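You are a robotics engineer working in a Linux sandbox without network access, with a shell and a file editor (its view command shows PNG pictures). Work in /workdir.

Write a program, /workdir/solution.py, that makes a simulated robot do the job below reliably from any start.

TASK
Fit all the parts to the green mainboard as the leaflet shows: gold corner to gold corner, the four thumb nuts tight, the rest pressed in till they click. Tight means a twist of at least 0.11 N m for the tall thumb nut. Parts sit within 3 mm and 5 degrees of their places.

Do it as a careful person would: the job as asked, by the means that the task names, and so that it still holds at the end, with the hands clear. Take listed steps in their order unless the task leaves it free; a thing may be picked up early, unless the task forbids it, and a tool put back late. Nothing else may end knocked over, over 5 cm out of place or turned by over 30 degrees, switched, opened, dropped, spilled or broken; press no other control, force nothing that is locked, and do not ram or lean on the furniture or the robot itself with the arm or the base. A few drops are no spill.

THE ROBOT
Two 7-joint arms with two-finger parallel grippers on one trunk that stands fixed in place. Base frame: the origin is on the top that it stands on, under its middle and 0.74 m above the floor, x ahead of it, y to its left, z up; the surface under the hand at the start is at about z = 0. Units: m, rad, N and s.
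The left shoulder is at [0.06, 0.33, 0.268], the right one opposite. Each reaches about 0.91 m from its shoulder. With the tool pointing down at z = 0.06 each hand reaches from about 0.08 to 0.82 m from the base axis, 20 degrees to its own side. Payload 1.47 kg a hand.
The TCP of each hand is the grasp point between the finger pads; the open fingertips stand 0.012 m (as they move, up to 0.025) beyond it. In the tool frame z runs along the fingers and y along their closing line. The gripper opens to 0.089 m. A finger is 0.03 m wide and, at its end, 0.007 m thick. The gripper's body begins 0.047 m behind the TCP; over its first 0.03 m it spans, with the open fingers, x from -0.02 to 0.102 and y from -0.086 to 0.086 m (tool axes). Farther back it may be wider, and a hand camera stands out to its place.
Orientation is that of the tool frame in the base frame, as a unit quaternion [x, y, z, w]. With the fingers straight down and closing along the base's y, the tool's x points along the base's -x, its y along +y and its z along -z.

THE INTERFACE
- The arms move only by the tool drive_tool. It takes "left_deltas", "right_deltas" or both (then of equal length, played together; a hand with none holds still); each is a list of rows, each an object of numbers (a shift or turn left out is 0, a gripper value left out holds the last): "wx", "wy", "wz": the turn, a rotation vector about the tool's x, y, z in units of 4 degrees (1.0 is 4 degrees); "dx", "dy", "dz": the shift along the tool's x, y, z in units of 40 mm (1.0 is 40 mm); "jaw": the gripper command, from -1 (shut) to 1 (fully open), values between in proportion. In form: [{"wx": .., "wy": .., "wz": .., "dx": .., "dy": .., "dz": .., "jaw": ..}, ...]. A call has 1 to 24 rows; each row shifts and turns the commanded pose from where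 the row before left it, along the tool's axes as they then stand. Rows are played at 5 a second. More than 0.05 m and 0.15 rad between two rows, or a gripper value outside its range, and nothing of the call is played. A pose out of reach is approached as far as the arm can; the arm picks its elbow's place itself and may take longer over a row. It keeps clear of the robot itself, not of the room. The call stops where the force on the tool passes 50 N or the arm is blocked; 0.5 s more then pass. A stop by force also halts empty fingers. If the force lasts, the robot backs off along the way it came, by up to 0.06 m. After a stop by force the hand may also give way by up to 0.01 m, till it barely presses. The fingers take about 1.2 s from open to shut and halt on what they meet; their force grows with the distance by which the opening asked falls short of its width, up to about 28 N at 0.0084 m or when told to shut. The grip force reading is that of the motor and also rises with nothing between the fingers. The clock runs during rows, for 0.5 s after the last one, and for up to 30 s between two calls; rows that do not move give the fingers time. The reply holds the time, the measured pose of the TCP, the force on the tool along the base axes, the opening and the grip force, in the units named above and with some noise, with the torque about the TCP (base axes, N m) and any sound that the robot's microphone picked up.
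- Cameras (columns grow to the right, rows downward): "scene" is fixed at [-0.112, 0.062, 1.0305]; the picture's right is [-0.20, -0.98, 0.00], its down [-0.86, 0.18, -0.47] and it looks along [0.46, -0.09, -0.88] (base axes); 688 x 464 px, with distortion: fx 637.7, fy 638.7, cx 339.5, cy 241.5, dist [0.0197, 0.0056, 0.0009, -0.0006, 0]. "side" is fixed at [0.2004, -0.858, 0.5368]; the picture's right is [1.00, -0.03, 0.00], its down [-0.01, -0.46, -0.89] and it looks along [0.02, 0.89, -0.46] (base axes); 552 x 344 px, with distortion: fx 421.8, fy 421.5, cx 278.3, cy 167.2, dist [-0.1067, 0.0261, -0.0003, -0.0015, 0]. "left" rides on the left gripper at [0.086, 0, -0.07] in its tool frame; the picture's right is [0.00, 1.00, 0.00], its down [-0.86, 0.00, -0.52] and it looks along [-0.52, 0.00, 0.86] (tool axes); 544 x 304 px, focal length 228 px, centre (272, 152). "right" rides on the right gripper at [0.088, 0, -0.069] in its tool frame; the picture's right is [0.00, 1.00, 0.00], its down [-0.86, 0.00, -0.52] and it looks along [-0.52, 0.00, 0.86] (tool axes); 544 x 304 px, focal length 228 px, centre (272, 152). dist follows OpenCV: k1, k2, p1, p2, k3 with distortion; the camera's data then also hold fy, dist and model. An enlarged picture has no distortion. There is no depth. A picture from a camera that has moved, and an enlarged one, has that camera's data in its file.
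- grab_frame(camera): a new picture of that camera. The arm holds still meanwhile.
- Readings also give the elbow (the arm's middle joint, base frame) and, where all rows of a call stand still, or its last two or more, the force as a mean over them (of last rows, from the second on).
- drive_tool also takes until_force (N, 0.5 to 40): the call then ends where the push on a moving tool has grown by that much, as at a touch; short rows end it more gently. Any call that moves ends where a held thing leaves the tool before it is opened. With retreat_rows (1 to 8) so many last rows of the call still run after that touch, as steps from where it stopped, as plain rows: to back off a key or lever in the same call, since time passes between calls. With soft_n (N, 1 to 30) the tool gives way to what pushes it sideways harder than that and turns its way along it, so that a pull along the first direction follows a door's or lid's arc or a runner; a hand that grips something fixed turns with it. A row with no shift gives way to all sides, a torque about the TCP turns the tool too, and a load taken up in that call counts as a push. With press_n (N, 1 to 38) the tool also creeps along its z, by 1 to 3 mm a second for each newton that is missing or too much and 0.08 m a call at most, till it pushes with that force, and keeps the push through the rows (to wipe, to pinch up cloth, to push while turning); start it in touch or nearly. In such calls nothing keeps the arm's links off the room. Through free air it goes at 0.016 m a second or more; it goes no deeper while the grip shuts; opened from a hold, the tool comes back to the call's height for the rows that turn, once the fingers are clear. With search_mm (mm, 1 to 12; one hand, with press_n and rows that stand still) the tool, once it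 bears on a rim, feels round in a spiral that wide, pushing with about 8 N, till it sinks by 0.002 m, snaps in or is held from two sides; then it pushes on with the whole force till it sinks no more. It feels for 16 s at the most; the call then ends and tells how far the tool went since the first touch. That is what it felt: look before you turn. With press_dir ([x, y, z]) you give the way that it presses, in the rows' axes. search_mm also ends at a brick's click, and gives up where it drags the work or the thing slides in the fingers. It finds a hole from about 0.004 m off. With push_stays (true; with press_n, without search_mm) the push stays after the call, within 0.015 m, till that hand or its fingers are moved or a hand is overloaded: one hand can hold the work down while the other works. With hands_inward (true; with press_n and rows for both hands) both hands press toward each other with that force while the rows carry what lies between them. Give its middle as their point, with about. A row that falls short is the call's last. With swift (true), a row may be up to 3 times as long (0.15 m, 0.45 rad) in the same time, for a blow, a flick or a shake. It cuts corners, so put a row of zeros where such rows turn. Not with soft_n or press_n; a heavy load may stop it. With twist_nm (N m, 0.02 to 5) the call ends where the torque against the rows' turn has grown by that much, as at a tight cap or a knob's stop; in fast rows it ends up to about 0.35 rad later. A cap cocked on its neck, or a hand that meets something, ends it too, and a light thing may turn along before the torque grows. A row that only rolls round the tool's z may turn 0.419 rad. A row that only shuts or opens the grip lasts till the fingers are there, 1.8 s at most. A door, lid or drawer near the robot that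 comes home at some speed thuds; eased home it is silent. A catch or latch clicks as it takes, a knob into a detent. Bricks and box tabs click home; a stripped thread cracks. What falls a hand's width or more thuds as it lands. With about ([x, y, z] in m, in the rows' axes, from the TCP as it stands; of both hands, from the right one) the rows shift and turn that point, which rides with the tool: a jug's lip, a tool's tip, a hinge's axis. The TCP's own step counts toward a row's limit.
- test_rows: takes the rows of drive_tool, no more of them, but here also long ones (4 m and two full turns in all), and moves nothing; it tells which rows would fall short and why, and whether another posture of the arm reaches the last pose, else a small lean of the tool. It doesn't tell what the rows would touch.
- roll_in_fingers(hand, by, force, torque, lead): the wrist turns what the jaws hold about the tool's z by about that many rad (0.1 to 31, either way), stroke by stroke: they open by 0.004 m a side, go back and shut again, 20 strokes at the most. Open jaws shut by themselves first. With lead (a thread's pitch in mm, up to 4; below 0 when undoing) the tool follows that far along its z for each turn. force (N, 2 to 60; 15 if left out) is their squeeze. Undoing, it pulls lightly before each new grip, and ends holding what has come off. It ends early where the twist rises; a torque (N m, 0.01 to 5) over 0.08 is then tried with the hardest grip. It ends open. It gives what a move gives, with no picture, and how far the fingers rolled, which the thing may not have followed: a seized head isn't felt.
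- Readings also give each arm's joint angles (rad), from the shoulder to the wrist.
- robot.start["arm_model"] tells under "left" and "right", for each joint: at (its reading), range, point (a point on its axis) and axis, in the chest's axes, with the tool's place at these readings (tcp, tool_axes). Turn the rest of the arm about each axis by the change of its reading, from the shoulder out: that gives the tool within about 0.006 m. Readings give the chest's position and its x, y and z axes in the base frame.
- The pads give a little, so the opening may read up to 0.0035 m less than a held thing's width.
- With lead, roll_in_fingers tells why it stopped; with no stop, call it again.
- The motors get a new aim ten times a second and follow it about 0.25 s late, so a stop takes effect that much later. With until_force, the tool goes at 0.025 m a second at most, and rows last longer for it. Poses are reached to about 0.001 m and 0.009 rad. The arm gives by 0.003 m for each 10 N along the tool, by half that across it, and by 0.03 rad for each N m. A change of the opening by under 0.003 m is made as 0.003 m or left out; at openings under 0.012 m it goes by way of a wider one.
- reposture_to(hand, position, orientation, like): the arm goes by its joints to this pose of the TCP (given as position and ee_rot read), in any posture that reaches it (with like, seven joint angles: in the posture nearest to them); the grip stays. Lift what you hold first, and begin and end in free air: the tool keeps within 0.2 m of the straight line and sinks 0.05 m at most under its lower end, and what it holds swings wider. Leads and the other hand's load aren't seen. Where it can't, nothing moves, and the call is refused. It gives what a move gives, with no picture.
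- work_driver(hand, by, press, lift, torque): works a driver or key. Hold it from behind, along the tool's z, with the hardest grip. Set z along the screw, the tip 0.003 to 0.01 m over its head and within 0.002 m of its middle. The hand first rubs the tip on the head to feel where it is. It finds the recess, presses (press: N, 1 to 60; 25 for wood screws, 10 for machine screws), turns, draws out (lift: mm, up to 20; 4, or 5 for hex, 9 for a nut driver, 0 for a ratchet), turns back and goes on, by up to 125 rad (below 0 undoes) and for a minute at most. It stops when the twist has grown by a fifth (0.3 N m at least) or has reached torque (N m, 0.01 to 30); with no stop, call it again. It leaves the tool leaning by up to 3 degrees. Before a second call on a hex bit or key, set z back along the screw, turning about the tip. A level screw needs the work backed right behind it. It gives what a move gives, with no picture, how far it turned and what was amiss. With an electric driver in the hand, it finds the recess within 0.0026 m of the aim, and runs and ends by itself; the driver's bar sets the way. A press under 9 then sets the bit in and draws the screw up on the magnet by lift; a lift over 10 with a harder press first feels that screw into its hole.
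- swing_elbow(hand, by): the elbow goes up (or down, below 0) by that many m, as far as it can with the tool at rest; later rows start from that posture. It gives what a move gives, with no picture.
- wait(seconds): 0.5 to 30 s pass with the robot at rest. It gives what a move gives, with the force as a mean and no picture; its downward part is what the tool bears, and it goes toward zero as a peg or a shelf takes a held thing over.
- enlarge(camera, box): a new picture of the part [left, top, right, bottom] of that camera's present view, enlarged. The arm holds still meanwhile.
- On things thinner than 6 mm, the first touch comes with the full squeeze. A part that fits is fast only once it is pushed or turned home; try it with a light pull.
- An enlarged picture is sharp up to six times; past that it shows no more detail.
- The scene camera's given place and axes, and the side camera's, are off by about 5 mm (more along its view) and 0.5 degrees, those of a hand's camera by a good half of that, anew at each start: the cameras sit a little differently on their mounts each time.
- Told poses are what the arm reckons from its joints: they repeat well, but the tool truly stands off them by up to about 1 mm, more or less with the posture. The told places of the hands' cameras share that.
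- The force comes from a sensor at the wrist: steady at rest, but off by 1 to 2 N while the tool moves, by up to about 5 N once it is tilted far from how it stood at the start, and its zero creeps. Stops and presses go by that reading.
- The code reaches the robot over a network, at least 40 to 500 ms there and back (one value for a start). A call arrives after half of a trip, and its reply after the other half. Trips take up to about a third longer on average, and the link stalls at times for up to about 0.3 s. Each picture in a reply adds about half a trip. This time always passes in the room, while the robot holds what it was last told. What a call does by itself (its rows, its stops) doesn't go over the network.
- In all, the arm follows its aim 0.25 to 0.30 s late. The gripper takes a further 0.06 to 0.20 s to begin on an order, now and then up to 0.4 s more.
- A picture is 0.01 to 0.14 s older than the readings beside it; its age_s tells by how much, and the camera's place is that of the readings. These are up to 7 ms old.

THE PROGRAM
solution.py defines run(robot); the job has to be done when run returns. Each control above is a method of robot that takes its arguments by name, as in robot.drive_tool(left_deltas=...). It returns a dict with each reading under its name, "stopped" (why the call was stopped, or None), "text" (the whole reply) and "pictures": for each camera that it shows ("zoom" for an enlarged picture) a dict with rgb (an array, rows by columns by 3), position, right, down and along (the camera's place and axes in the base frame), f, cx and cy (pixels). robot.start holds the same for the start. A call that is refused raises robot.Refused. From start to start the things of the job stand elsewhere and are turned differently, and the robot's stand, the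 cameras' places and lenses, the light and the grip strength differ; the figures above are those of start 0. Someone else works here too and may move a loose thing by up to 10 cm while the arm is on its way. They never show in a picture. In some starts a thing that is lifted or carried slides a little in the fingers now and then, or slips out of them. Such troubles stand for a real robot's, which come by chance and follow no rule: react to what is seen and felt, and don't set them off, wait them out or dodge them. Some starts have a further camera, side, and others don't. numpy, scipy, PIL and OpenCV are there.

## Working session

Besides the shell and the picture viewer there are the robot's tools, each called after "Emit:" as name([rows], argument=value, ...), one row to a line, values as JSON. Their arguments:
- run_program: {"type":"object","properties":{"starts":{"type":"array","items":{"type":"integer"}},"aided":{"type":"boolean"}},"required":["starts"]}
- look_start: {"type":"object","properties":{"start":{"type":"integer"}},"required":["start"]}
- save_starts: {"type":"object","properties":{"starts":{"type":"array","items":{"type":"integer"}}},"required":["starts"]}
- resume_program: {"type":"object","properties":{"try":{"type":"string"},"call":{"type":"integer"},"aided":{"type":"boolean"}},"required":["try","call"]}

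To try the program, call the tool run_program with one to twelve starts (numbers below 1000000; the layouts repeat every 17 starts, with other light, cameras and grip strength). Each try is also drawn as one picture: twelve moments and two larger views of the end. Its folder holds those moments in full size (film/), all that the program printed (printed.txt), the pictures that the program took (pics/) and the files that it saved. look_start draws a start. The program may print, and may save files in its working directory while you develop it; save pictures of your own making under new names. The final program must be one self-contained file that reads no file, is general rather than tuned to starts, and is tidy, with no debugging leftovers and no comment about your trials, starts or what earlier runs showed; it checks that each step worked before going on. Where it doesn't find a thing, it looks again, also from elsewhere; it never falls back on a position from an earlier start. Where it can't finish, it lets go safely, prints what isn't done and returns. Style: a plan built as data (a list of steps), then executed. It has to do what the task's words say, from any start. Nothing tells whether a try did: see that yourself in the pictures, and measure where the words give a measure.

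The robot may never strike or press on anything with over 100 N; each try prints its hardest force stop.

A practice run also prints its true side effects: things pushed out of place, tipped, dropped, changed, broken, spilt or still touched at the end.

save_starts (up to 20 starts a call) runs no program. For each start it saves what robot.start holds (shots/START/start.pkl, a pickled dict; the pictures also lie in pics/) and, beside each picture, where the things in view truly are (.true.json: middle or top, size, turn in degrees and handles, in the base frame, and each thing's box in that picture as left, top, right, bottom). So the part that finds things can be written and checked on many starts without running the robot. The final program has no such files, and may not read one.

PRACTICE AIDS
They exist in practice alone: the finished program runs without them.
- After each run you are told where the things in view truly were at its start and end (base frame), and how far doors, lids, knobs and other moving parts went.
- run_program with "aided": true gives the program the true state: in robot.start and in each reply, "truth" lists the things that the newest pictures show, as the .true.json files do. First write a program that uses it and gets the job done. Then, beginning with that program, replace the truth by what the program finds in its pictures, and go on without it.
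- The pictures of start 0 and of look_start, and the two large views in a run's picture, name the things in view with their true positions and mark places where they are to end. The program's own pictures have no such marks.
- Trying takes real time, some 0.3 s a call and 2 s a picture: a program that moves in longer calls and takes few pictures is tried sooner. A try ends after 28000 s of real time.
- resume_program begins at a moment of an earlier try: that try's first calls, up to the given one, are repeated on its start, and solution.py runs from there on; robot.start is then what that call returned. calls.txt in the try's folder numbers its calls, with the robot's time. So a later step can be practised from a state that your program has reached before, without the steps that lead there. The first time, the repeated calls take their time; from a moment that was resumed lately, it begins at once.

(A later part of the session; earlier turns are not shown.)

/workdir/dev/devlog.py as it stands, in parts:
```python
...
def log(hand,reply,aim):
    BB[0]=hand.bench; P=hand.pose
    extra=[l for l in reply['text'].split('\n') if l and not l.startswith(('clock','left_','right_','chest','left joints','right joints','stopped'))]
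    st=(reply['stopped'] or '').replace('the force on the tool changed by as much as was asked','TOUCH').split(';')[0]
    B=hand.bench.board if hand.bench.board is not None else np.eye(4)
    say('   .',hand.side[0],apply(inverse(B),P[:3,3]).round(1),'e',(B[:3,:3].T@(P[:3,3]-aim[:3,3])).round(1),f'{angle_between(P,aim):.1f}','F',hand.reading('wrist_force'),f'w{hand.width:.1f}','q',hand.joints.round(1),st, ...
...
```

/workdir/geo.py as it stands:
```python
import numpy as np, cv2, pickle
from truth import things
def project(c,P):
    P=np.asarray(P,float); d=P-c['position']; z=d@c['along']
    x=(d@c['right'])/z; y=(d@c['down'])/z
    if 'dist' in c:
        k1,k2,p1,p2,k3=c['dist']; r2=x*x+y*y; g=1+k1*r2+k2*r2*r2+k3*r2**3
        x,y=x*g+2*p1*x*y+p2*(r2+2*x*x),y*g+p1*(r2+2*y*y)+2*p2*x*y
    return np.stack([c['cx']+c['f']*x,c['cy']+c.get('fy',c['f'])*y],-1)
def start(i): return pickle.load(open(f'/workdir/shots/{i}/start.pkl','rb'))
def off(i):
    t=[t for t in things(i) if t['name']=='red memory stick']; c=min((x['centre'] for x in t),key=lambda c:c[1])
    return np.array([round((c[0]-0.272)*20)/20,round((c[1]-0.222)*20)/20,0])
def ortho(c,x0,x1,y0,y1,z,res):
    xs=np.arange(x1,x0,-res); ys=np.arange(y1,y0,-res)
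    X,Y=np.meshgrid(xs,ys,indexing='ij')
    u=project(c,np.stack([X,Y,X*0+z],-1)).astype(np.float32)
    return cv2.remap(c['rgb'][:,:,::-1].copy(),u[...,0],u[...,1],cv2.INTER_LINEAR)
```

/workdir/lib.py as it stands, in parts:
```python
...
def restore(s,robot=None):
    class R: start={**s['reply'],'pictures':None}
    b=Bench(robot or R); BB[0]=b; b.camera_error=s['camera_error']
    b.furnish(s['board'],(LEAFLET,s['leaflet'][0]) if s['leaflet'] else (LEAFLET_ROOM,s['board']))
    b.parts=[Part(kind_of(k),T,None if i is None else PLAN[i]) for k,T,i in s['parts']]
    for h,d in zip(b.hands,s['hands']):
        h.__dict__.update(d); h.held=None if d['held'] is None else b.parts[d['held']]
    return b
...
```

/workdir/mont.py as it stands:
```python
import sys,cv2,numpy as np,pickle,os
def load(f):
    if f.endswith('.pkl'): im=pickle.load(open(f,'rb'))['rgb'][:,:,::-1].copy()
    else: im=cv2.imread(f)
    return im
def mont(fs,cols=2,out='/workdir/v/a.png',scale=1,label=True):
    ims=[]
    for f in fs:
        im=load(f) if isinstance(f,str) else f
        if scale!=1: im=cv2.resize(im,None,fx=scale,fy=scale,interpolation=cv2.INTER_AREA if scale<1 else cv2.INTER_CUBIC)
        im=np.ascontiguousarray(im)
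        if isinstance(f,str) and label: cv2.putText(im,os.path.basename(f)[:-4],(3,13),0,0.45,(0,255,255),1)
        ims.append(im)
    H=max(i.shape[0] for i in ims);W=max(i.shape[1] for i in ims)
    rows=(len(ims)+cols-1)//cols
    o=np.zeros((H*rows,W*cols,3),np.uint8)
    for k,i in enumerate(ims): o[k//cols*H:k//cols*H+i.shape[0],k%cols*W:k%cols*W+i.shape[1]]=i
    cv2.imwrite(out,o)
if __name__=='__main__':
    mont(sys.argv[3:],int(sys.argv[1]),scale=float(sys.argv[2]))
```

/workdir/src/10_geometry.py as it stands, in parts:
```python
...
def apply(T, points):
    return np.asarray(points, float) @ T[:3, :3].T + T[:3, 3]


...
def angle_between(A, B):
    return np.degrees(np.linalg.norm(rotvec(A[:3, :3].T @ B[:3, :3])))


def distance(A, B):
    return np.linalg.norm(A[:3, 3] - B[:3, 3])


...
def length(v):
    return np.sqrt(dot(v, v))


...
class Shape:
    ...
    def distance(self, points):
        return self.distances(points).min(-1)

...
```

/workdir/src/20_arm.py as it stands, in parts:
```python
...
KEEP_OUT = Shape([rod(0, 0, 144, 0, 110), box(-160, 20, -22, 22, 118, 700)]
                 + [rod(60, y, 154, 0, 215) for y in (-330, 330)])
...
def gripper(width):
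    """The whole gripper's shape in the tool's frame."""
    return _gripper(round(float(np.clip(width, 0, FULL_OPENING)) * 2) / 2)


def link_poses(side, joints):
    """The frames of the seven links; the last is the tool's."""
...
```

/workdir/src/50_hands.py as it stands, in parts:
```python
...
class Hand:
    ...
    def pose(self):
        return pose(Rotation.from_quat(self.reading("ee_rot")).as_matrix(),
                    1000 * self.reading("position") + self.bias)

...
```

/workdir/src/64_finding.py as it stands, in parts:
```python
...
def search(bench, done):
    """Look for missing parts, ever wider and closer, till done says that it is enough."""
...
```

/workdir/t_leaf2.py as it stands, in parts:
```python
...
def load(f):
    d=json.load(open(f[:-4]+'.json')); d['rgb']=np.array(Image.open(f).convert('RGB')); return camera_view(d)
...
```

```bash
cd /workdir; cat dev/devlog.py; cat lib.py; cat t_stuck2.py
```

```text
import pickle,time,os,traceback
cv2.setNumThreads(1)
np.set_printoptions(precision=2,suppress=True,linewidth=220)
LOGS=[None]; BB=[None]; NN=[0]
def say(*a):
    if LOGS[0] is None: LOGS[0]=open(os.environ.get('LOGF','log.txt'),'w')
    c=BB[0].reply.get('clock',0) if BB[0] else 0
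    print(f'[{c:.0f}|{time.process_time():.0f}]',*a,file=LOGS[0]); LOGS[0].flush()
def bf(T):
    B=BB[0].board if BB[0] and BB[0].board is not None else np.eye(4)
    M=inverse(B)@T; return f'{M[:3,3].round(1)} r{np.degrees(rotvec(M[:3,:3])).round(1)}'
def log(hand,reply,aim):
    BB[0]=hand.bench; P=hand.pose
    extra=[l for l in reply['text'].split('\n') if l and not l.startswith(('clock','left_','right_','chest','left joints','right joints','stopped'))]
    st=(reply['stopped'] or '').replace('the force on the tool changed by as much as was asked','TOUCH').split(';')[0]
    B=hand.bench.board if hand.bench.board is not None else np.eye(4)
    say('   .',hand.side[0],apply(inverse(B),P[:3,3]).round(1),'e',(B[:3,:3].T@(P[:3,3]-aim[:3,3])).round(1),f'{angle_between(P,aim):.1f}','F',hand.reading('wrist_force'),f'w{hand.width:.1f}','q',hand.joints.round(1),st,'|'.join(extra))
def keep(tag,obj):
    NN[0]+=1; pickle.dump(obj,open(f'{NN[0]:03d}_{tag}.pkl','wb'))
DUMP=[True]
def dump(v,hand):
    b=BB[0]
    if b is None or not DUMP[0]: return
    v.n=NN[0]+1
    keep(hand.side if hand else 'scene',dict(jpg=cv2.imencode('.png',v.rgb,[cv2.IMWRITE_PNG_COMPRESSION,1])[1],T=v.T,f=v.f,c=v.c,screens=[(s.solids,T) for s,T in v.screens],state=state(b),truth=b.reply.get('truth')))
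def state(b):
    return dict(board=b.board,leaflet=[T for s,T in b.fixtures if s is LEAFLET],parts=[(p.kind.name,p.pose,None if p.step is None else [s is p.step for s in PLAN].index(True)) for p in b.parts],
        hands=[dict(bias=h.bias,camera_error=h.camera_error,aim=h.aim,hold=h.hold,span=h.span,held=b.parts.index(h.held) if h.held else None) for h in b.hands],camera_error=b.camera_error,
        fast=[p.fast for p in b.parts],traces=[(k.name,p) for k,p in b.traces],reply={k:v for k,v in b.reply.items() if k not in('pictures','truth','arm_model')})
def kind_of(k): return next(q for q in KINDS if q.name==k) if isinstance(k,str) else [COPPER_SINK,GRAPHICS,MEMORY,NETWORK,BLUE_SINK,KEY,BOOT,SECURITY,PROCESSOR,BEEPER,NARROW_SINK,NUT][k]
GO_ON=False; CALLS=[0]
def mark(b,tag):
    say('=====',tag,'clock',b.reply['clock'],'pic',NN[0],'call',CALLS[0])
    if DUMP[0]: pickle.dump((state(b),{k:{**c,'rgb':np.zeros_like(c['rgb'])[...,:1]} for k,c in b.cameras.items()}),open(f'state_{tag}.pk','wb'))
import glob,pickle,os,sys,time
os.environ.setdefault('OMP_NUM_THREADS','1'); os.environ.setdefault('OPENBLAS_NUM_THREADS','1')
os.environ.setdefault('LOGF','/workdir/v/log.txt')
_fs=sorted(glob.glob('/workdir/src/*.py'))
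for _f in _fs[:2]+['/workdir/dev/devlog.py']+_fs[2:]: exec(compile(open(_f).read(),_f,'exec'))
cv2.setNumThreads(1)
from mont import mont
import geo,truth
DUMP[0]=False
WB=np.array([[0,1,0],[-1,0,0],[0,0,1.]])
def boardof(st): return pose(WB,geo.off(st%17)*1000+[320,60,0])
def overlay(v,items,gamma=0.75,r=10):
    im=np.ascontiguousarray((255*(v.rgb[:,:,::-1]/255)**gamma).astype(np.uint8))
    for it in items:
        sh,T=it[:2]; col=it[2] if len(it)>2 else (0,0,255)
        pp,t,w=sh.outline(apply(inverse(T),v.eye),it[3] if len(it)>3 else 500)
        for p in v.project(apply(T,pp)):
            if np.abs(p).max()<2000: cv2.circle(im,(int(p[0]*16),int(p[1]*16)),r,col,-1,cv2.LINE_AA,4)
    return im
def crop(v,P,size,out=150):
    s=v.scale(P); k=out/(size*s); c=v.project(P)
    M=np.array([[k,0,out/2-k*c[0]],[0,k,out/2-k*c[1]]]); rgb=cv2.warpAffine(cv2.GaussianBlur(v.rgb,(0,0),max(.3/k,.1)),M,(out,out),flags=cv2.INTER_CUBIC)
    cc=M@np.r_[v.c,1]; return View(rgb,v.T,v.f*k,*cc)
def label(im,t,y=11): cv2.putText(im,t,(1,y),0,.4,(0,255,255)); return im
def ldv(f):
    d=pickle.load(open(f,'rb')); v=View(d['rgb'] if 'rgb' in d else cv2.imdecode(d['jpg'],1),d['T'],d['f'],*d['c']); v.d=d; v.name=os.path.basename(f)[:-4]
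    if 'screens' in d: v.screens=[(Shape(s),T) for s,T in d['screens']]
    else: v.screens=[(fingers(w) if d['tool'] is not None and distance(P,d['tool'])<1 else gripper(w),P) for w,P in d['hands']]
    return v
def data(st,pat,run='01[12]'): return [ldv(f) for f in sorted(glob.glob(f'/workdir/runs/{run}_start{st}/*_{pat}.pkl'))]
def pic(d,n): return ldv(glob.glob(f'{d}/{n:03d}_*.pkl')[0])
def tiles_of(st):
    hs,B,C=pickle.load(open('/workdir/cal.pkl','rb'))[st]; vs=data(st,'whole')+data(st,'tile')
    for v in vs: v.T=C@v.T
    return B,vs
def restore(s,robot=None):
    class R: start={**s['reply'],'pictures':None}
    b=Bench(robot or R); BB[0]=b; b.camera_error=s['camera_error']
    b.furnish(s['board'],(LEAFLET,s['leaflet'][0]) if s['leaflet'] else (LEAFLET_ROOM,s['board']))
    b.parts=[Part(kind_of(k),T,None if i is None else PLAN[i]) for k,T,i in s['parts']]
    for h,d in zip(b.hands,s['hands']):
        h.__dict__.update(d); h.held=None if d['held'] is None else b.parts[d['held']]
    return b
TN={'processor':'new processor','memory stick':'red memory stick','thumb nut':'tall thumb nut'}
__name__='x'
exec(open('t_stuck.py').read())
g=plan_seating(h,PLAN[4])
W=h.posture(shift(340,-420,380)@turn(Z,-20)@turn(X,180))[0]
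q0=h.joints
G=h.gate(shift(z=30)@g.sites[0].T@g.G,g.joints[0],Z)[1]
for start,goal in [(q0,W),(q0,G),(W,q0),(G,q0)]:
    b.reply['right_joint angles']=start
    t=time.process_time(); Rs=[h.route(goal) for _ in range(6)]; print([R and len(R) for R in Rs],f'{(time.process_time()-t)/6:.1f}s')
```

```bash
cd /workdir; cat > t_meet.py <<'E'
exec(open('lib.py').read())
import re
for f in sorted(glob.glob('runs/02*/log.txt')):
    L=open(f).read().split('\n'); d=os.path.dirname(f)
    for i,l in enumerate(L):
        if 'would meet' not in l: continue
        m=re.search(r'\. ([lr]) \[([^\]]*)\] e \[([^\]]*)\].* w([\d.]+) q \[([^\]]*)\]',l)
        if not m: print('?',l[:200]); continue
        side='left' if m[1]=='l' else 'right'; p=np.array(m[2].split(),float); w=float(m[4]); q=np.array(m[5].split(),float)
        clock=float(l[1:].split('|')[0])
        best=None
        for g in sorted(glob.glob(d+'/[0-9]*_*.pkl')):
            s=pickle.load(open(g,'rb'))['state']
            if s['reply']['clock']<=clock: best=s
            else: break
        if best is None: print(d,'no pics',l[:150]); continue
        b=restore(best); h=b.hands[side=='right']; T=h.pose.copy(); T[:3,3]=apply(b.board,p)-h.bias
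        R2=link_poses(side,q)[6]
        P=apply(T,gripper(w).wire); y=330*np.sign(T[1,3])
        r=length(P[:,:2]-[60,y]); 
        fl=np.hypot(np.maximum(r-64,0),np.maximum(P[:,2]-14,0)); col=np.hypot(np.maximum(r-53,0),np.maximum(P[:,2]-190,0))
        print(d[5:],side,f'ang {angle_between(T,R2):.0f} tcp r {length(T[:2,3]-[60,y]):.0f} z {T[2,3]:.0f} flange {fl.min():.1f} at z {P[fl.argmin(),2]:.0f} col {col.min():.1f} at z {P[col.argmin(),2]:.0f} keep {KEEP_OUT.distance(P).min():.1f}',T[:3,3].round(),l.split('(row')[-1][:70])
E
python t_meet.py; sed -n '/^NUT = /,/^$/p' src/40_models.py
```

```text
021_start51 right ang 4 tcp r 127 z 75 flange 49.3 at z 60 col 20.1 at z 110 keep -3.9 [ 158. -249.   75.]  4: the arm would meet the robot's body; short by 0.004 m and 0.0 rad)
021_start57 left ang 5 tcp r 141 z 44 flange 52.0 at z 26 col 8.5 at z 141 keep -15.5 [ 193. -282.   44.]  12: the arm would meet the robot's body; short by 0.004 m and 0.0 rad
021_start59 left ang 5 tcp r 110 z 63 flange 36.4 at z 41 col 25.4 at z 51 keep 1.4 [ 143. -258.   63.]  6: the arm would meet the robot's body; short by 0.004 m and 0.0 rad)
021_start59 right ang 5 tcp r 114 z 43 flange 26.1 at z 25 col 27.2 at z 42 keep 3.2 [ 147. -258.   43.]  9: the arm would meet the robot's body; short by 0.003 m and 0.0 rad)
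021_start59 right ang 4 tcp r 114 z 42 flange 26.0 at z 26 col 27.4 at z 40 keep 3.4 [ 147. -256.   42.]  10: the arm would meet the robot's body; short by 0.004 m and 0.0 rad
021_start59 right ang 7 tcp r 111 z 63 flange 34.9 at z 43 col 7.9 at z 108 keep -16.1 [ 162. -286.   63.]  6: the arm would meet the robot's body; short by 0.004 m and 0.0 rad)
021_start59 left ang 3 tcp r 114 z 40 flange 25.1 at z 25 col 27.8 at z 39 keep 3.8 [ 150. -261.   40.]  11: the arm would meet the robot's body; short by 0.004 m and 0.0 rad
021_start59 left ang 5 tcp r 112 z 52 flange 30.5 at z 33 col 27.3 at z 44 keep 3.3 [ 151. -265.   52.]  9: the arm would meet the robot's body; short by 0.004 m and 0.0 rad)
021_start59 left ang 5 tcp r 114 z 37 flange 24.2 at z 21 col 29.0 at z 39 keep 5.0 [ 154. -265.   37.]  13: the arm would meet the robot's body; short by 0.004 m and 0.0 rad
021_start59 left ang 4 tcp r 109 z 38 flange 16.6 at z 23 col 12.6 at z 92 keep -11.4 [ 161. -288.   38.]  13: the arm would meet the robot's body; short by 0.003 m and 0.0 rad
021_start62 right ang 2 tcp r 382 z 140 flange 301.4 at z 196 col 251.4 at z 202 keep 226.4 [345.  76. 140.]  5: the arm would meet the other arm; short by 0.007 m and 0.0 rad)
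021_start63 left ang 1 tcp r 154 z 65 flange 67.8 at z 41 col 9.0 at z 152 keep -15.0 [ 203. -274.   65.]  7: the arm would meet the robot's body; short by 0.004 m and 0.0 rad)
021_start63 left ang 6 tcp r 168 z 126 flange 117.3 at z 102 col 35.8 at z 213 keep 3.4 [ 205. -246.  126.]  3: the arm would meet the other arm; short by 0.007 m and 0.0 rad)
021_start63 right ang 6 tcp r 406 z 145 flange 334.7 at z 176 col 293.8 at z 220 keep 212.6 [334. -30. 145.]  7: the arm would meet the other arm; short by 0.004 m and 0.0 rad)
? [19|1] {'stopped': None, 'text': 'left hand would fall short: row 3, 4, 5, 6, 7, 8, 9, 10, 11, 12, 13, 14, 15, 16, 17, 18, 19, 20, 21, 22, 23, 24 (row 3: the arm would meet the other arm; short by 0.0
? [19|1] 22 20 0 0 -150 2.2 left hand would fall short: row 3, 4, 5, 6, 7, 8, 9, 10, 11, 12, 13, 14, 15, 16, 17, 18, 19, 20, 21, 22, 23, 24 (row 3: the arm would meet the other arm; short by 0.006 m and
? [19|1] 22 20 0 0 -120 1.5 left hand would fall short: row 3, 4, 5, 6, 7, 8, 9, 10, 11, 12, 13, 14, 15, 16, 17, 18, 19, 20, 21, 22, 23, 24 (row 3: the arm would meet the other arm; short by 0.007 m and
? [19|1] 22 20 0 0 -90 1.3 left hand would fall short: row 4, 5, 6, 7, 8, 9, 10, 11, 12, 13, 14, 15, 16, 17, 18, 19, 20, 21, 22, 23, 24 (row 4: the arm would meet the other arm; short by 0.008 m and 0.0
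? [19|1] 22 20 0 0 -60 1.5 left hand would fall short: row 4, 5, 6, 7, 8, 9, 10, 11, 12, 13, 14, 15, 16, 17, 18, 19, 20, 21, 22, 23, 24 (row 4: the arm would meet the other arm; short by 0.008 m and 0.0
? [19|1] 22 20 0 0 -30 1.3 left hand would fall short: row 4, 5, 6, 7, 8, 9, 10, 11, 12, 13, 14, 15, 16, 17, 18, 19, 20, 21, 22, 23, 24 (row 4: the arm would meet the other arm; short by 0.008 m and 0.0
? [19|1] 22 20 0 0 0 1.1 left hand would fall short: row 4, 5, 6, 7, 8, 9, 10, 11, 12, 13, 14, 15, 16, 17, 18, 19, 20, 21, 22, 23, 24 (row 4: the arm would meet the other arm; short by 0.008 m and 0.0 r
? [19|1] 22 20 0 0 30 1.1 left hand would fall short: row 4, 5, 6, 7, 8, 9, 10, 11, 12, 13, 14, 15, 16, 17, 18, 19, 20, 21, 22, 23, 24 (row 4: the arm would meet the other arm; short by 0.008 m and 0.0 
? [19|1] 22 20 0 0 60 1.3 left hand would fall short: row 4, 5, 6, 7, 8, 9, 10, 11, 12, 13, 14, 15, 16, 17, 18, 19, 20, 21, 22, 23, 24 (row 4: the arm would meet the other arm; short by 0.008 m and 0.0 
? [19|1] 22 20 0 0 90 1.4 left hand would fall short: row 4, 5, 6, 7, 8, 9, 10, 11, 12, 13, 14, 15, 16, 17, 18, 19, 20, 21, 22, 23, 24 (row 4: the arm would meet the other arm; short by 0.008 m and 0.0 
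? [19|1] 22 20 0 0 120 1.1 left hand would fall short: row 3, 4, 5, 6, 7, 8, 9, 10, 11, 12, 13, 14, 15, 16, 17, 18, 19, 20, 21, 22, 23, 24 (row 3: the arm would meet the other arm; short by 0.011 m and 
? [19|1] 22 20 0 0 150 1.2 left hand would fall short: row 2, 3, 4, 5, 6, 7, 8, 9, 10, 11, 12, 13, 14, 15, 16, 17, 18, 19, 20, 21, 22, 23, 24 (row 2: the arm would meet the robot's body; short by 0.149 
? [19|1] 22 20 20 0 -150 1.5 left hand would fall short: row 11, 12, 13, 14, 15, 16, 17, 18, 19, 20, 21, 22, 23, 24 (row 11: the arm would meet the robot's body; short by 0.008 m and 0.0 rad; no clear p
? [19|1] 22 20 20 0 -120 1.4 left hand would fall short: row 10, 11, 12, 13, 14, 15, 16, 17, 18, 19, 20, 21, 22, 23, 24 (row 10: the arm would meet the robot's body; short by 0.003 m and 0.0 rad; no cle
? [19|1] 22 20 20 0 -90 2.1 left hand would fall short: row 17, 18, 19, 20, 21, 22, 23, 24 (row 17: the arm would meet the robot's body; short by 0.007 m and 0.0 rad; no clear posture reaches the last p
? [19|1] 22 20 20 0 -60 1.0 left hand would fall short: row 14, 15, 16, 17, 18, 19, 20, 21, 22, 23, 24 (row 14: the arm would meet the robot's body; short by 0.006 m and 0.0 rad; no clear posture reache
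? [19|1] 22 20 20 0 -30 1.0 left hand would fall short: row 13, 14, 15, 16, 17, 18, 19, 20, 21, 22, 23, 24 (row 13: the arm would meet the robot's body; short by 0.003 m and 0.0 rad; no clear posture re
? [19|1] 22 20 20 0 0 1.3 left hand would fall short: row 18, 19, 20, 21, 22, 23, 24 (row 18: the arm would meet the robot's body; short by 0.007 m and 0.0 rad; no clear posture reaches the last pose fr
? [19|1] 22 20 20 0 30 1.2 left hand would fall short: row 19, 20, 21, 22, 23, 24 (row 19: the arm would meet the other arm; short by 0.004 m and 0.0 rad; no clear posture reaches the last pose from her
? [19|1] 22 20 20 0 60 1.5 left hand would fall short: row 19, 20, 21, 22, 23, 24 (row 19: the arm would meet the other arm; short by 0.004 m and 0.0 rad; no clear posture reaches the last pose from her
? [19|1] 22 20 20 0 90 1.5 left hand would fall short: row 18, 19, 20, 21, 22, 23, 24 (row 18: the arm would meet the robot's body; short by 0.004 m and 0.0 rad; no clear posture reaches the last pose f
? [19|1] 22 20 20 0 120 1.4 left hand would fall short: row 14, 15, 16, 17, 18, 19, 20, 21, 22, 23, 24 (row 14: the arm would meet the robot's body; short by 0.006 m and 0.0 rad; no clear posture reache
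? [19|1] 22 20 20 0 150 1.3 left hand would fall short: row 9, 10, 11, 12, 13, 14, 15, 16, 17, 18, 19, 20, 21, 22, 23, 24 (row 9: the arm would meet the robot's body; short by 0.006 m and 0.0 rad; no cl
? [19|1] 22 20 40 0 -150 1.9 left hand would fall short: row 19, 20, 21, 22, 23, 24 (row 19: the arm would meet the robot's body; short by 0.007 m and 0.0 rad; no clear posture reaches the last pose fro
? [19|1] 22 20 40 0 -120 1.7 left hand would fall short: row 19, 20, 21, 22, 23, 24 (row 19: the arm would meet the robot's body; short by 0.007 m and 0.0 rad; no clear posture reaches the last pose fro
? [19|1] 22 20 40 0 -90 1.6 left hand would fall short: row 18, 19, 20, 21, 22, 23, 24 (row 18: the arm would meet the robot's body; short by 0.004 m and 0.0 rad; no clear posture reaches the last pose 
? [19|1] 22 20 40 0 -60 1.4 left hand would fall short: row 18, 19, 20, 21, 22, 23, 24 (row 18: the arm would meet the robot's body; short by 0.007 m and 0.0 rad; no clear posture reaches the last pose 
? [19|1] 22 20 40 0 -30 2.4 left hand would fall short: row 18, 19, 20, 21, 22, 23, 24 (row 18: the arm would meet the robot's body; short by 0.007 m and 0.0 rad; no clear posture reaches the last pose 
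? [19|1] 22 20 40 0 0 1.1 left hand would fall short: row 18, 19, 20, 21, 22, 23, 24 (row 18: the arm would meet the robot's body; short by 0.004 m and 0.0 rad; no clear posture reaches the last pose fr
? [19|1] 22 20 40 0 30 1.3 left hand would fall short: row 20, 21, 22, 23, 24 (row 20: the arm would meet the robot's body; short by 0.007 m and 0.0 rad; no clear posture reaches the last pose from here
? [19|1] 22 20 40 0 60 1.2 left hand would fall short: row 20, 21, 22, 23, 24 (row 20: the arm would meet the robot's body; short by 0.005 m and 0.0 rad; no clear posture reaches the last pose from here
? [19|1] 22 20 40 0 90 1.1 left hand would fall short: row 18, 19, 20, 21, 22, 23, 24 (row 18: the arm would meet the robot's body; short by 0.004 m and 0.0 rad; no clear posture reaches the last pose f
? [19|1] 22 20 40 0 120 1.3 left hand would fall short: row 18, 19, 20, 21, 22, 23, 24 (row 18: the arm would meet the robot's body; short by 0.007 m and 0.0 rad; no clear posture reaches the last pose 
? [19|1] 22 20 40 0 150 1.6 left hand would fall short: row 18, 19, 20, 21, 22, 23, 24 (row 18: the arm would meet the robot's body; short by 0.007 m and 0.0 rad; no clear posture reaches the last pose 
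? [19|1] 22 20 60 0 -150 1.8 left hand would fall short: row 19, 20, 21, 22, 23, 24 (row 19: the arm would meet the robot's body; short by 0.004 m and 0.0 rad; no clear posture reaches the last pose fro
? [19|1] 22 20 60 0 -120 1.3 left hand would fall short: row 19, 20, 21, 22, 23, 24 (row 19: the arm would meet the robot's body; short by 0.004 m and 0.0 rad; no clear posture reaches the last pose fro
? [19|1] 22 20 60 0 -90 1.5 left hand would fall short: row 17, 18, 19, 20, 21, 22, 23, 24 (row 17: the arm would meet the robot's body; short by 0.006 m and 0.0 rad; no clear posture reaches the last p
? [19|1] 22 20 60 0 -60 1.6 left hand would fall short: row 17, 18, 19, 20, 21, 22, 23, 24 (row 17: the arm would meet the robot's body; short by 0.006 m and 0.0 rad; no clear posture reaches the last p
? [19|1] 22 20 60 0 -30 1.4 left hand would fall short: row 17, 18, 19, 20, 21, 22, 23, 24 (row 17: the arm would meet the robot's body; short by 0.007 m and 0.0 rad; no clear posture reaches the last p
? [19|1] 22 20 60 0 0 1.5 left hand would fall short: row 17, 18, 19, 20, 21, 22, 23, 24 (row 17: the arm would meet the robot's body; short by 0.006 m and 0.0 rad; no clear posture reaches the last pos
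? [19|1] 22 20 60 0 30 2.2 left hand would fall short: row 19, 20, 21, 22, 23, 24 (row 19: the arm would meet the robot's body; short by 0.004 m and 0.0 rad; no clear posture reaches the last pose from 
? [19|1] 22 20 60 0 60 1.3 left hand would fall short: row 19, 20, 21, 22, 23, 24 (row 19: the arm would meet the robot's body; short by 0.004 m and 0.0 rad; no clear posture reaches the last pose from 
? [19|1] 22 20 60 0 90 1.4 left hand would fall short: row 17, 18, 19, 20, 21, 22, 23, 24 (row 17: the arm would meet the robot's body; short by 0.006 m and 0.0 rad; no clear posture reaches the last po
? [19|1] 22 20 60 0 120 1.9 left hand would fall short: row 17, 18, 19, 20, 21, 22, 23, 24 (row 17: the arm would meet the robot's body; short by 0.006 m and 0.0 rad; no clear posture reaches the last p
? [19|1] 22 20 60 0 150 1.5 left hand would fall short: row 17, 18, 19, 20, 21, 22, 23, 24 (row 17: the arm would meet the robot's body; short by 0.007 m and 0.0 rad; no clear posture reaches the last p
? [19|1] 22 20 30 80 -150 1.7 left hand would fall short: row 9, 10, 11, 12, 13, 14, 15, 16, 17, 18, 19, 20, 21, 22, 23, 24 (row 9: the arm would meet the robot's body; short by 0.006 m and 0.0 rad; no 
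? [19|1] 22 20 30 80 -120 1.5 left hand would fall short: row 7, 8, 9, 10, 11, 12, 13, 14, 15, 16, 17, 18, 19, 20, 21, 22, 23, 24 (row 7: the arm would meet the robot's body; short by 0.007 m and 0.0 ra
? [19|1] 22 20 30 80 -90 1.4 left hand would fall short: row 10, 11, 12, 13, 14, 15, 16, 17, 18, 19, 20, 21, 22, 23, 24 (row 10: the arm would meet the robot's body; short by 0.004 m and 0.0 rad; no cle
? [19|1] 22 20 30 80 -60 2.0 left hand would fall short: row 13, 14, 15, 16, 17, 18, 19, 20, 21, 22, 23, 24 (row 13: the arm would meet the robot's body; short by 0.006 m and 0.0 rad; no clear posture r
? [19|1] 22 20 30 80 -30 1.9 left hand would fall short: row 11, 12, 13, 14, 15, 16, 17, 18, 19, 20, 21, 22, 23, 24 (row 11: the arm would meet the robot's body; short by 0.003 m and 0.0 rad; no clear p
? [19|1] 22 20 30 80 0 1.5 left hand would fall short: row 14, 15, 16, 17, 18, 19, 20, 21, 22, 23, 24 (row 14: the arm would meet the robot's body; short by 0.006 m and 0.0 rad; no clear posture reaches
? [19|1] 22 20 30 80 30 1.4 left hand would fall short: row 18, 19, 20, 21, 22, 23, 24 (row 18: the arm would meet the robot's body; short by 0.007 m and 0.0 rad; no clear posture reaches the last pose 
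? [19|1] 22 20 30 80 60 1.6 left hand would fall short: row 17, 18, 19, 20, 21, 22, 23, 24 (row 17: the arm would meet the robot's body; short by 0.003 m and 0.0 rad; no clear posture reaches the last p
? [19|1] 22 20 30 80 90 2.0 left hand would fall short: row 17, 18, 19, 20, 21, 22, 23, 24 (row 17: the arm would meet the robot's body; short by 0.003 m and 0.0 rad; no clear posture reaches the last p
? [19|1] 22 20 30 80 120 1.4 left hand would fall short: row 12, 13, 14, 15, 16, 17, 18, 19, 20, 21, 22, 23, 24 (row 12: the arm would meet the robot's body; short by 0.004 m and 0.0 rad; no clear postu
? [19|1] 22 20 30 80 150 1.8 left hand would fall short: row 3, 4, 5, 6, 7, 8, 9, 10, 11, 12, 13, 14, 15, 16, 17, 18, 19, 20, 21, 22, 23, 24 (row 3: the arm would meet the robot's body; short by 0.021 m
? [19|1] 22 20 55 70 -120 1.2 left hand would fall short: row 16, 17, 18, 19, 20, 21, 22, 23, 24 (row 16: the arm would meet the robot's body; short by 0.006 m and 0.0 rad; no clear posture reaches the 
? [19|1] 22 20 55 70 -90 1.3 left hand would fall short: row 18, 19, 20, 21, 22, 23, 24 (row 18: the arm would meet the robot's body; short by 0.008 m and 0.0 rad; no clear posture reaches the last pose
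? [19|1] 22 20 55 70 -60 1.1 left hand would fall short: row 18, 19, 20, 21, 22, 23, 24 (row 18: the arm would meet the robot's body; short by 0.006 m and 0.0 rad; no clear posture reaches the last pose
? [19|1] 22 20 55 70 -30 0.9 left hand would fall short: row 16, 17, 18, 19, 20, 21, 22, 23, 24 (row 16: the arm would meet the robot's body; short by 0.004 m and 0.0 rad; no clear posture reaches the l
? [19|1] 22 20 55 70 0 0.8 left hand would fall short: row 18, 19, 20, 21, 22, 23, 24 (row 18: the arm would meet the robot's body; short by 0.007 m and 0.0 rad; no clear posture reaches the last pose f
? [19|1] 22 20 55 70 30 0.9 left hand would fall short: row 19, 20, 21, 22, 23, 24 (row 19: the arm would meet the robot's body; short by 0.006 m and 0.0 rad; no clear posture reaches the last pose from
< truncated lines 77-98 >
...ould meet the robot's body; short by 0.006 m and 0.0 rad; no clear posture reaches the last p
? [19|1] 22 100 40 0 60 1.4 left hand would fall short: row 17, 18, 19, 20, 21, 22, 23, 24 (row 17: the arm would meet the robot's body; short by 0.004 m and 0.0 rad; no clear posture reaches the last p
? [19|1] 22 100 40 0 90 1.6 left hand would fall short: row 17, 18, 19, 20, 21, 22, 23, 24 (row 17: the arm would meet the robot's body; short by 0.005 m and 0.0 rad; no clear posture reaches the last p
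? [19|1] 22 100 40 0 120 1.6 left hand would fall short: row 17, 18, 19, 20, 21, 22, 23, 24 (row 17: the arm would meet the robot's body; short by 0.006 m and 0.0 rad; no clear posture reaches the last 
? [19|1] 22 100 40 0 150 1.3 left hand would fall short: row 17, 18, 19, 20, 21, 22, 23, 24 (row 17: the arm would meet the robot's body; short by 0.007 m and 0.0 rad; no clear posture reaches the last 
? [56|1] 60 20 0 0 -150 3.0 left hand would fall short: row 3, 4, 5, 6, 7, 8, 9, 10, 11, 12, 13, 14, 15, 16, 17, 18, 19, 20, 21, 22, 23, 24 (row 3: the arm would meet the other arm; short by 0.006 m and
? [56|1] 60 20 0 0 -120 2.3 left hand would fall short: row 3, 4, 5, 6, 7, 8, 9, 10, 11, 12, 13, 14, 15, 16, 17, 18, 19, 20, 21, 22, 23, 24 (row 3: the arm would meet the other arm; short by 0.007 m and
? [56|1] 60 20 0 0 -90 1.8 left hand would fall short: row 4, 5, 6, 7, 8, 9, 10, 11, 12, 13, 14, 15, 16, 17, 18, 19, 20, 21, 22, 23, 24 (row 4: the arm would meet the other arm; short by 0.008 m and 0.0
? [56|1] 60 20 0 0 -60 1.8 left hand would fall short: row 4, 5, 6, 7, 8, 9, 10, 11, 12, 13, 14, 15, 16, 17, 18, 19, 20, 21, 22, 23, 24 (row 4: the arm would meet the other arm; short by 0.008 m and 0.0
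? [56|1] 60 20 0 0 -30 1.5 left hand would fall short: row 4, 5, 6, 7, 8, 9, 10, 11, 12, 13, 14, 15, 16, 17, 18, 19, 20, 21, 22, 23, 24 (row 4: the arm would meet the other arm; short by 0.008 m and 0.0
? [56|1] 60 20 0 0 0 1.6 left hand would fall short: row 4, 5, 6, 7, 8, 9, 10, 11, 12, 13, 14, 15, 16, 17, 18, 19, 20, 21, 22, 23, 24 (row 4: the arm would meet the other arm; short by 0.008 m and 0.0 r
? [56|1] 60 20 0 0 30 1.4 left hand would fall short: row 4, 5, 6, 7, 8, 9, 10, 11, 12, 13, 14, 15, 16, 17, 18, 19, 20, 21, 22, 23, 24 (row 4: the arm would meet the other arm; short by 0.008 m and 0.0 
? [56|1] 60 20 0 0 60 1.7 left hand would fall short: row 4, 5, 6, 7, 8, 9, 10, 11, 12, 13, 14, 15, 16, 17, 18, 19, 20, 21, 22, 23, 24 (row 4: the arm would meet the other arm; short by 0.008 m and 0.0 
? [56|1] 60 20 0 0 90 2.0 left hand would fall short: row 4, 5, 6, 7, 8, 9, 10, 11, 12, 13, 14, 15, 16, 17, 18, 19, 20, 21, 22, 23, 24 (row 4: the arm would meet the other arm; short by 0.008 m and 0.0 
? [56|1] 60 20 0 0 120 1.5 left hand would fall short: row 3, 4, 5, 6, 7, 8, 9, 10, 11, 12, 13, 14, 15, 16, 17, 18, 19, 20, 21, 22, 23, 24 (row 3: the arm would meet the other arm; short by 0.011 m and 
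? [56|1] 60 20 0 0 150 1.8 left hand would fall short: row 2, 3, 4, 5, 6, 7, 8, 9, 10, 11, 12, 13, 14, 15, 16, 17, 18, 19, 20, 21, 22, 23, 24 (row 2: the arm would meet the robot's body; short by 0.149 
? [56|1] 60 20 40 0 -150 1.6 left hand would fall short: row 19, 20, 21, 22, 23, 24 (row 19: the arm would meet the robot's body; short by 0.007 m and 0.0 rad; no clear posture reaches the last pose fro
? [56|1] 60 20 40 0 -120 1.8 left hand would fall short: row 19, 20, 21, 22, 23, 24 (row 19: the arm would meet the robot's body; short by 0.007 m and 0.0 rad; no clear posture reaches the last pose fro
? [56|1] 60 20 40 0 -90 1.7 left hand would fall short: row 15, 16, 17, 18, 19, 20, 21, 22, 23, 24 (row 15: the arm would meet the robot's body; short by 0.003 m and 0.0 rad; no clear posture reaches th
? [56|1] 60 20 40 0 -60 1.5 left hand would fall short: row 14, 15, 16, 17, 18, 19, 20, 21, 22, 23, 24 (row 14: the arm would meet the robot's body; short by 0.005 m and 0.0 rad; no clear posture reache
? [56|1] 60 20 40 0 -30 1.5 left hand would fall short: row 14, 15, 16, 17, 18, 19, 20, 21, 22, 23, 24 (row 14: the arm would meet the robot's body; short by 0.006 m and 0.0 rad; no clear posture reache
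? [56|1] 60 20 40 0 0 1.4 left hand would fall short: row 15, 16, 17, 18, 19, 20, 21, 22, 23, 24 (row 15: the arm would meet the robot's body; short by 0.005 m and 0.0 rad; no clear posture reaches the 
? [56|1] 60 20 40 0 30 1.4 left hand would fall short: row 19, 20, 21, 22, 23, 24 (row 19: the arm would meet the robot's body; short by 0.004 m and 0.0 rad; no clear posture reaches the last pose from 
? [56|1] 60 20 40 0 60 1.5 left hand would fall short: row 20, 21, 22, 23, 24 (row 20: the arm would meet the robot's body; short by 0.004 m and 0.0 rad; no clear posture reaches the last pose from here
? [56|1] 60 20 40 0 90 1.8 left hand would fall short: row 15, 16, 17, 18, 19, 20, 21, 22, 23, 24 (row 15: the arm would meet the robot's body; short by 0.003 m and 0.0 rad; no clear posture reaches the
? [56|1] 60 20 40 0 120 1.8 left hand would fall short: row 14, 15, 16, 17, 18, 19, 20, 21, 22, 23, 24 (row 14: the arm would meet the robot's body; short by 0.005 m and 0.0 rad; no clear posture reache
? [56|1] 60 20 40 0 150 1.3 left hand would fall short: row 14, 15, 16, 17, 18, 19, 20, 21, 22, 23, 24 (row 14: the arm would meet the robot's body; short by 0.006 m and 0.0 rad; no clear posture reache
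? [56|1] 60 100 0 0 -150 1.7 left hand would fall short: row 4, 5, 6, 7, 8, 9, 10, 11, 12, 13, 14, 15, 16, 17, 18, 19, 20, 21, 22, 23, 24 (row 4: the arm would meet the other arm; short by 0.008 m and 0
? [56|1] 60 100 0 0 -120 1.3 left hand would fall short: row 4, 5, 6, 7, 8, 9, 10, 11, 12, 13, 14, 15, 16, 17, 18, 19, 20, 21, 22, 23, 24 (row 4: the arm would meet the other arm; short by 0.008 m and 0
? [56|1] 60 100 0 0 -90 1.3 left hand would fall short: row 3, 4, 5, 6, 7, 8, 9, 10, 11, 12, 13, 14, 15, 16, 17, 18, 19, 20, 21, 22, 23, 24 (row 3: the arm would meet the other arm; short by 0.011 m and
? [56|1] 60 100 0 0 -60 1.8 left hand would fall short: row 3, 4, 5, 6, 7, 8, 9, 10, 11, 12, 13, 14, 15, 16, 17, 18, 19, 20, 21, 22, 23, 24 (row 3: the arm would meet the other arm; short by 0.018 m and
? [56|1] 60 100 0 0 -30 1.1 left hand would fall short: row 3, 4, 5, 6, 7, 8, 9, 10, 11, 12, 13, 14, 15, 16, 17, 18, 19, 20, 21, 22, 23, 24 (row 3: the arm would meet the other arm; short by 0.013 m and
? [56|1] 60 100 0 0 0 1.1 left hand would fall short: row 4, 5, 6, 7, 8, 9, 10, 11, 12, 13, 14, 15, 16, 17, 18, 19, 20, 21, 22, 23, 24 (row 4: the arm would meet the other arm; short by 0.008 m and 0.0 
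? [56|1] 60 100 0 0 30 1.6 left hand would fall short: row 4, 5, 6, 7, 8, 9, 10, 11, 12, 13, 14, 15, 16, 17, 18, 19, 20, 21, 22, 23, 24 (row 4: the arm would meet the other arm; short by 0.008 m and 0.0
? [56|1] 60 100 0 0 60 1.2 left hand would fall short: row 4, 5, 6, 7, 8, 9, 10, 11, 12, 13, 14, 15, 16, 17, 18, 19, 20, 21, 22, 23, 24 (row 4: the arm would meet the other arm; short by 0.008 m and 0.0
? [56|1] 60 100 0 0 90 1.4 left hand would fall short: row 3, 4, 5, 6, 7, 8, 9, 10, 11, 12, 13, 14, 15, 16, 17, 18, 19, 20, 21, 22, 23, 24 (row 3: the arm would meet the other arm; short by 0.004 m and 
? [56|1] 60 100 0 0 120 1.3 left hand would fall short: row 3, 4, 5, 6, 7, 8, 9, 10, 11, 12, 13, 14, 15, 16, 17, 18, 19, 20, 21, 22, 23, 24 (row 3: the arm would meet the other arm; short by 0.011 m and
? [56|1] 60 100 0 0 150 1.5 left hand would fall short: row 2, 3, 4, 5, 6, 7, 8, 9, 10, 11, 12, 13, 14, 15, 16, 17, 18, 19, 20, 21, 22, 23, 24 (row 2: the arm would meet the robot's body; short by 0.107
? [56|1] 60 100 40 0 -150 1.5 left hand would fall short: row 7, 8, 9, 10, 11, 12, 13, 14, 15, 16, 17, 18, 19, 20, 21, 22, 23, 24 (row 7: the arm would meet the other arm; short by 0.007 m and 0.0 rad; 
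? [56|1] 60 100 40 0 -120 1.4 left hand would fall short: row 12, 13, 14, 15, 16, 17, 18, 19, 20, 21, 22, 23, 24 (row 12: the arm would meet the other arm; short by 0.006 m and 0.0 rad; no clear posture
? [56|1] 60 100 40 0 -90 1.7 left hand would fall short: row 17, 18, 19, 20, 21, 22, 23, 24 (row 17: the arm would meet the robot's body; short by 0.006 m and 0.0 rad; no clear posture reaches the last 
? [56|1] 60 100 40 0 -60 1.1 left hand would fall short: row 16, 17, 18, 19, 20, 21, 22, 23, 24 (row 16: the arm would meet the robot's body; short by 0.006 m and 0.0 rad; no clear posture reaches the l
? [56|1] 60 100 40 0 -30 1.8 left hand would fall short: row 16, 17, 18, 19, 20, 21, 22, 23, 24 (row 16: the arm would meet the robot's body; short by 0.005 m and 0.0 rad; no clear posture reaches the l
? [56|1] 60 100 40 0 0 1.7 left hand would fall short: row 17, 18, 19, 20, 21, 22, 23, 24 (row 17: the arm would meet the robot's body; short by 0.007 m and 0.0 rad; no clear posture reaches the last po
? [56|1] 60 100 40 0 30 1.3 left hand would fall short: row 19, 20, 21, 22, 23, 24 (row 19: the arm would meet the robot's body; short by 0.007 m and 0.0 rad; no clear posture reaches the last pose from
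? [56|1] 60 100 40 0 60 1.3 left hand would fall short: row 20, 21, 22, 23, 24 (row 20: the arm would meet the other arm; short by 0.007 m and 0.0 rad; no clear posture reaches the last pose from here)
? [56|1] 60 100 40 0 90 1.7 left hand would fall short: row 17, 18, 19, 20, 21, 22, 23, 24 (row 17: the arm would meet the robot's body; short by 0.006 m and 0.0 rad; no clear posture reaches the last p
? [56|1] 60 100 40 0 120 1.5 left hand would fall short: row 16, 17, 18, 19, 20, 21, 22, 23, 24 (row 16: the arm would meet the robot's body; short by 0.006 m and 0.0 rad; no clear posture reaches the l
? [56|1] 60 100 40 0 150 1.1 left hand would fall short: row 16, 17, 18, 19, 20, 21, 22, 23, 24 (row 16: the arm would meet the robot's body; short by 0.005 m and 0.0 rad; no clear posture reaches the l
023_start81 right ang 7 tcp r 383 z 147 flange 309.6 at z 206 col 254.4 at z 206 keep 229.4 [346.  75. 147.]  6: the arm would meet the other arm; short by 0.005 m and 0.0 rad)
024_start97 right ang 3 tcp r 389 z 144 flange 305.0 at z 210 col 245.7 at z 210 keep 172.2 [295.  20. 144.]  6: the arm would meet the other arm; short by 0.006 m and 0.0 rad)
028_start110 left ang 5 tcp r 112 z 34 flange 22.3 at z 19 col 29.0 at z 36 keep 5.0 [ 154. -270.   34.]  14: the arm would meet the robot's body; short by 0.004 m and 0.0 rad
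028_start110 right ang 3 tcp r 109 z 34 flange 21.8 at z 21 col 27.8 at z 33 keep 3.8 [ 150. -268.   34.]  14: the arm would meet the robot's body; short by 0.004 m and 0.0 rad
028_start110 left ang 3 tcp r 112 z 33 flange 22.1 at z 20 col 28.7 at z 34 keep 4.7 [ 153. -269.   33.]  14: the arm would meet the robot's body; short by 0.004 m and 0.0 rad
028_start110 right ang 4 tcp r 112 z 34 flange 22.7 at z 20 col 29.2 at z 36 keep 5.2 [ 154. -269.   34.]  14: the arm would meet the robot's body; short by 0.004 m and 0.0 rad
028_start110 left ang 5 tcp r 112 z 35 flange 23.3 at z 20 col 29.4 at z 36 keep 5.4 [ 155. -269.   35.]  13: the arm would meet the robot's body; short by 0.003 m and 0.0 rad
028_start110 left ang 1 tcp r 111 z 35 flange 22.3 at z 21 col 28.4 at z 36 keep 4.4 [ 153. -269.   35.]  14: the arm would meet the robot's body; short by 0.004 m and 0.0 rad
028_start110 left ang 2 tcp r 111 z 34 flange 22.9 at z 22 col 28.8 at z 34 keep 4.8 [ 153. -270.   34.]  14: the arm would meet the robot's body; short by 0.004 m and 0.0 rad
028_start110 left ang 3 tcp r 111 z 35 flange 22.1 at z 19 col 28.9 at z 37 keep 4.9 [ 156. -273.   35.]  14: the arm would meet the robot's body; short by 0.004 m and 0.0 rad
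028_start110 left ang 4 tcp r 112 z 33 flange 22.4 at z 21 col 28.9 at z 35 keep 4.9 [ 154. -269.   33.]  14: the arm would meet the robot's body; short by 0.004 m and 0.0 rad
028_start110 left ang 4 tcp r 112 z 36 flange 23.1 at z 21 col 29.6 at z 37 keep 5.6 [ 156. -272.   36.]  14: the arm would meet the robot's body; short by 0.004 m and 0.0 rad
028_start110 left ang 4 tcp r 112 z 34 flange 22.6 at z 20 col 28.8 at z 34 keep 4.8 [ 153. -268.   34.]  14: the arm would meet the robot's body; short by 0.004 m and 0.0 rad
028_start111 right ang 1 tcp r 388 z 156 flange 311.1 at z 221 col 245.5 at z 221 keep 177.0 [295.  22. 156.]  7: the arm would meet the other arm; short by 0.005 m and 0.0 rad)|st
028_start115 right ang 6 tcp r 385 z 139 flange 308.7 at z 170 col 256.9 at z 205 keep 225.4 [346.  73. 139.]  6: the arm would meet the other arm; short by 0.008 m and 0.0 rad)
NUT = Kind(
    "thumb nut", "metal",
    [rod(0, 0, 10.6, 0, 2, "metal"), rod(0, 0, 9.1, 2, 27.5, "metal"),
     rod(0, 0, 19.6, 27.5, 42, "metal")],
    [(rod(0, 0, 20, 28, 42), 0), (rod(0, 0, 11, 0, 28), 0), (block(0, 0, 8, 8, 0, 42), 2)],
    [X + 0.16 * Z, Z, -Z], 53.35, symmetry=0, mass=0.03, least=0.35,
    bulk=[rod(0, 0, 20, 28, 42), rod(0, 0, 11, 0, 28)])
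MEMORY = Kind(
    "memory stick", "red",
    [block(0, 0, 1.4, 133, 0, 31), block(0, 0, 6.6, 128.5, 6.8, 31.7, "red"),
     box(-3.35, 3.35, -51.5, 7.6, 12.3, 25), box(-3.36, 3.36, 38.3, 58.3, 19.2, 31.76, "white")],
    [(block(0, 0, 6.8, 128, 7, 28.5), 0), (block(0, 0, 1.4, 128, 0, 32), 2)], [Z, X, -X], 34.9,
    symmetry=1, guises=2, bulk=[block(0, 0, 1.4, 133, 0, 31), block(0, 0, 6.8, 128.5, 6.8, 32)])
SECURITY = module("security module", "purple", (13, 4, 7), 18.7, 9.6, 31, 35.7)
KEY = module("licence key", "yellow", (12, 4.5, 10.5), 18, 9, 46, 38.7)
BOOT = module("boot module", "orange", (16, 3, 7), 25.8, 9, 39, 35.7)
BEEPER = Kind(
    "beeper", "white",
    [block(0, 0, 10, 2.1, 0, 7, "black"), rod(0, 0, 15.9, 7, 21.8, "white"),
     rod(0, 0, 2.7, 21.75, 21.85)],
    [(rod(0, 0, 16, 7, 22), 0), (block(0, 0, 10, 1.9, 0, 22), 2)], [Z, X, Y, X + Y, X - Y, -Z], 35.7,
    least=0.45)
BEEPER_PLUG = Shape(BEEPER.solids[:1], step=0.8)
GRAPHICS = Kind(
    "graphics card", "blue",
    [block(0, 0, 84.5, 1.6, 0, 7.5, "gold"), box(-61, 86.5, -0.8, 0.8, 7.5, 61.4, "black"),
     box(-58, 58.8, -6.5, 6.5, 9, 61.4, "black"), box(-45, 48.3, -7.5, 7.5, 53.7, 61.9, "blue"),
     box(72, 86.5, -2.5, 7.3, 15, 30.6, "metal"), box(72, 86.5, -2.5, 7.3, 37, 53.7, "metal"),
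     box(86.5, 87.5, -3, 14.8, 7.5, 69.6, "metal"), box(87.5, 96.5, -3, 14.8, 68.6, 69.6, "metal")],
    [(box(-45, 48, -7.5, 7.5, 40, 62), 1), (box(-32, 32, -0.8, 0.8, 0, 62), 2)], [Z, Y, -Y], 36.5,
    symmetry=1, mass=0.15)
NETWORK = Kind(
    "network card", "green",
    [block(0, 0, 34.6, 1.6, 0, 7.5), box(-34, 48, -0.8, 0.8, 7.5, 51.4, "green"),
     box(-23.9, 8, -4.9, 4.9, 15.9, 49.2, "metal"), box(48, 49, -2.9, 15, 7.5, 59.5, "metal"),
     box(49, 58, -2.9, 15, 58.5, 59.5, "metal")]
    + [box(12, 22.8, -3.6, 3.6, z, z + 13, "black") for z in (16.5, 34)]
    + [box(27, 48, -5, 5, z, z + 16, "metal") for z in (13.8, 32.6)],
    [(box(-24, 8, -5, 5, 16, 49), 1), (box(-13, 13, -0.8, 0.8, 0, 51.4), 2),
     (box(-34, -18, -0.8, 0.8, 7.5, 51.4), 2)], [Z, Y, -Y], 36.4, symmetry=1, mass=0.04)
```

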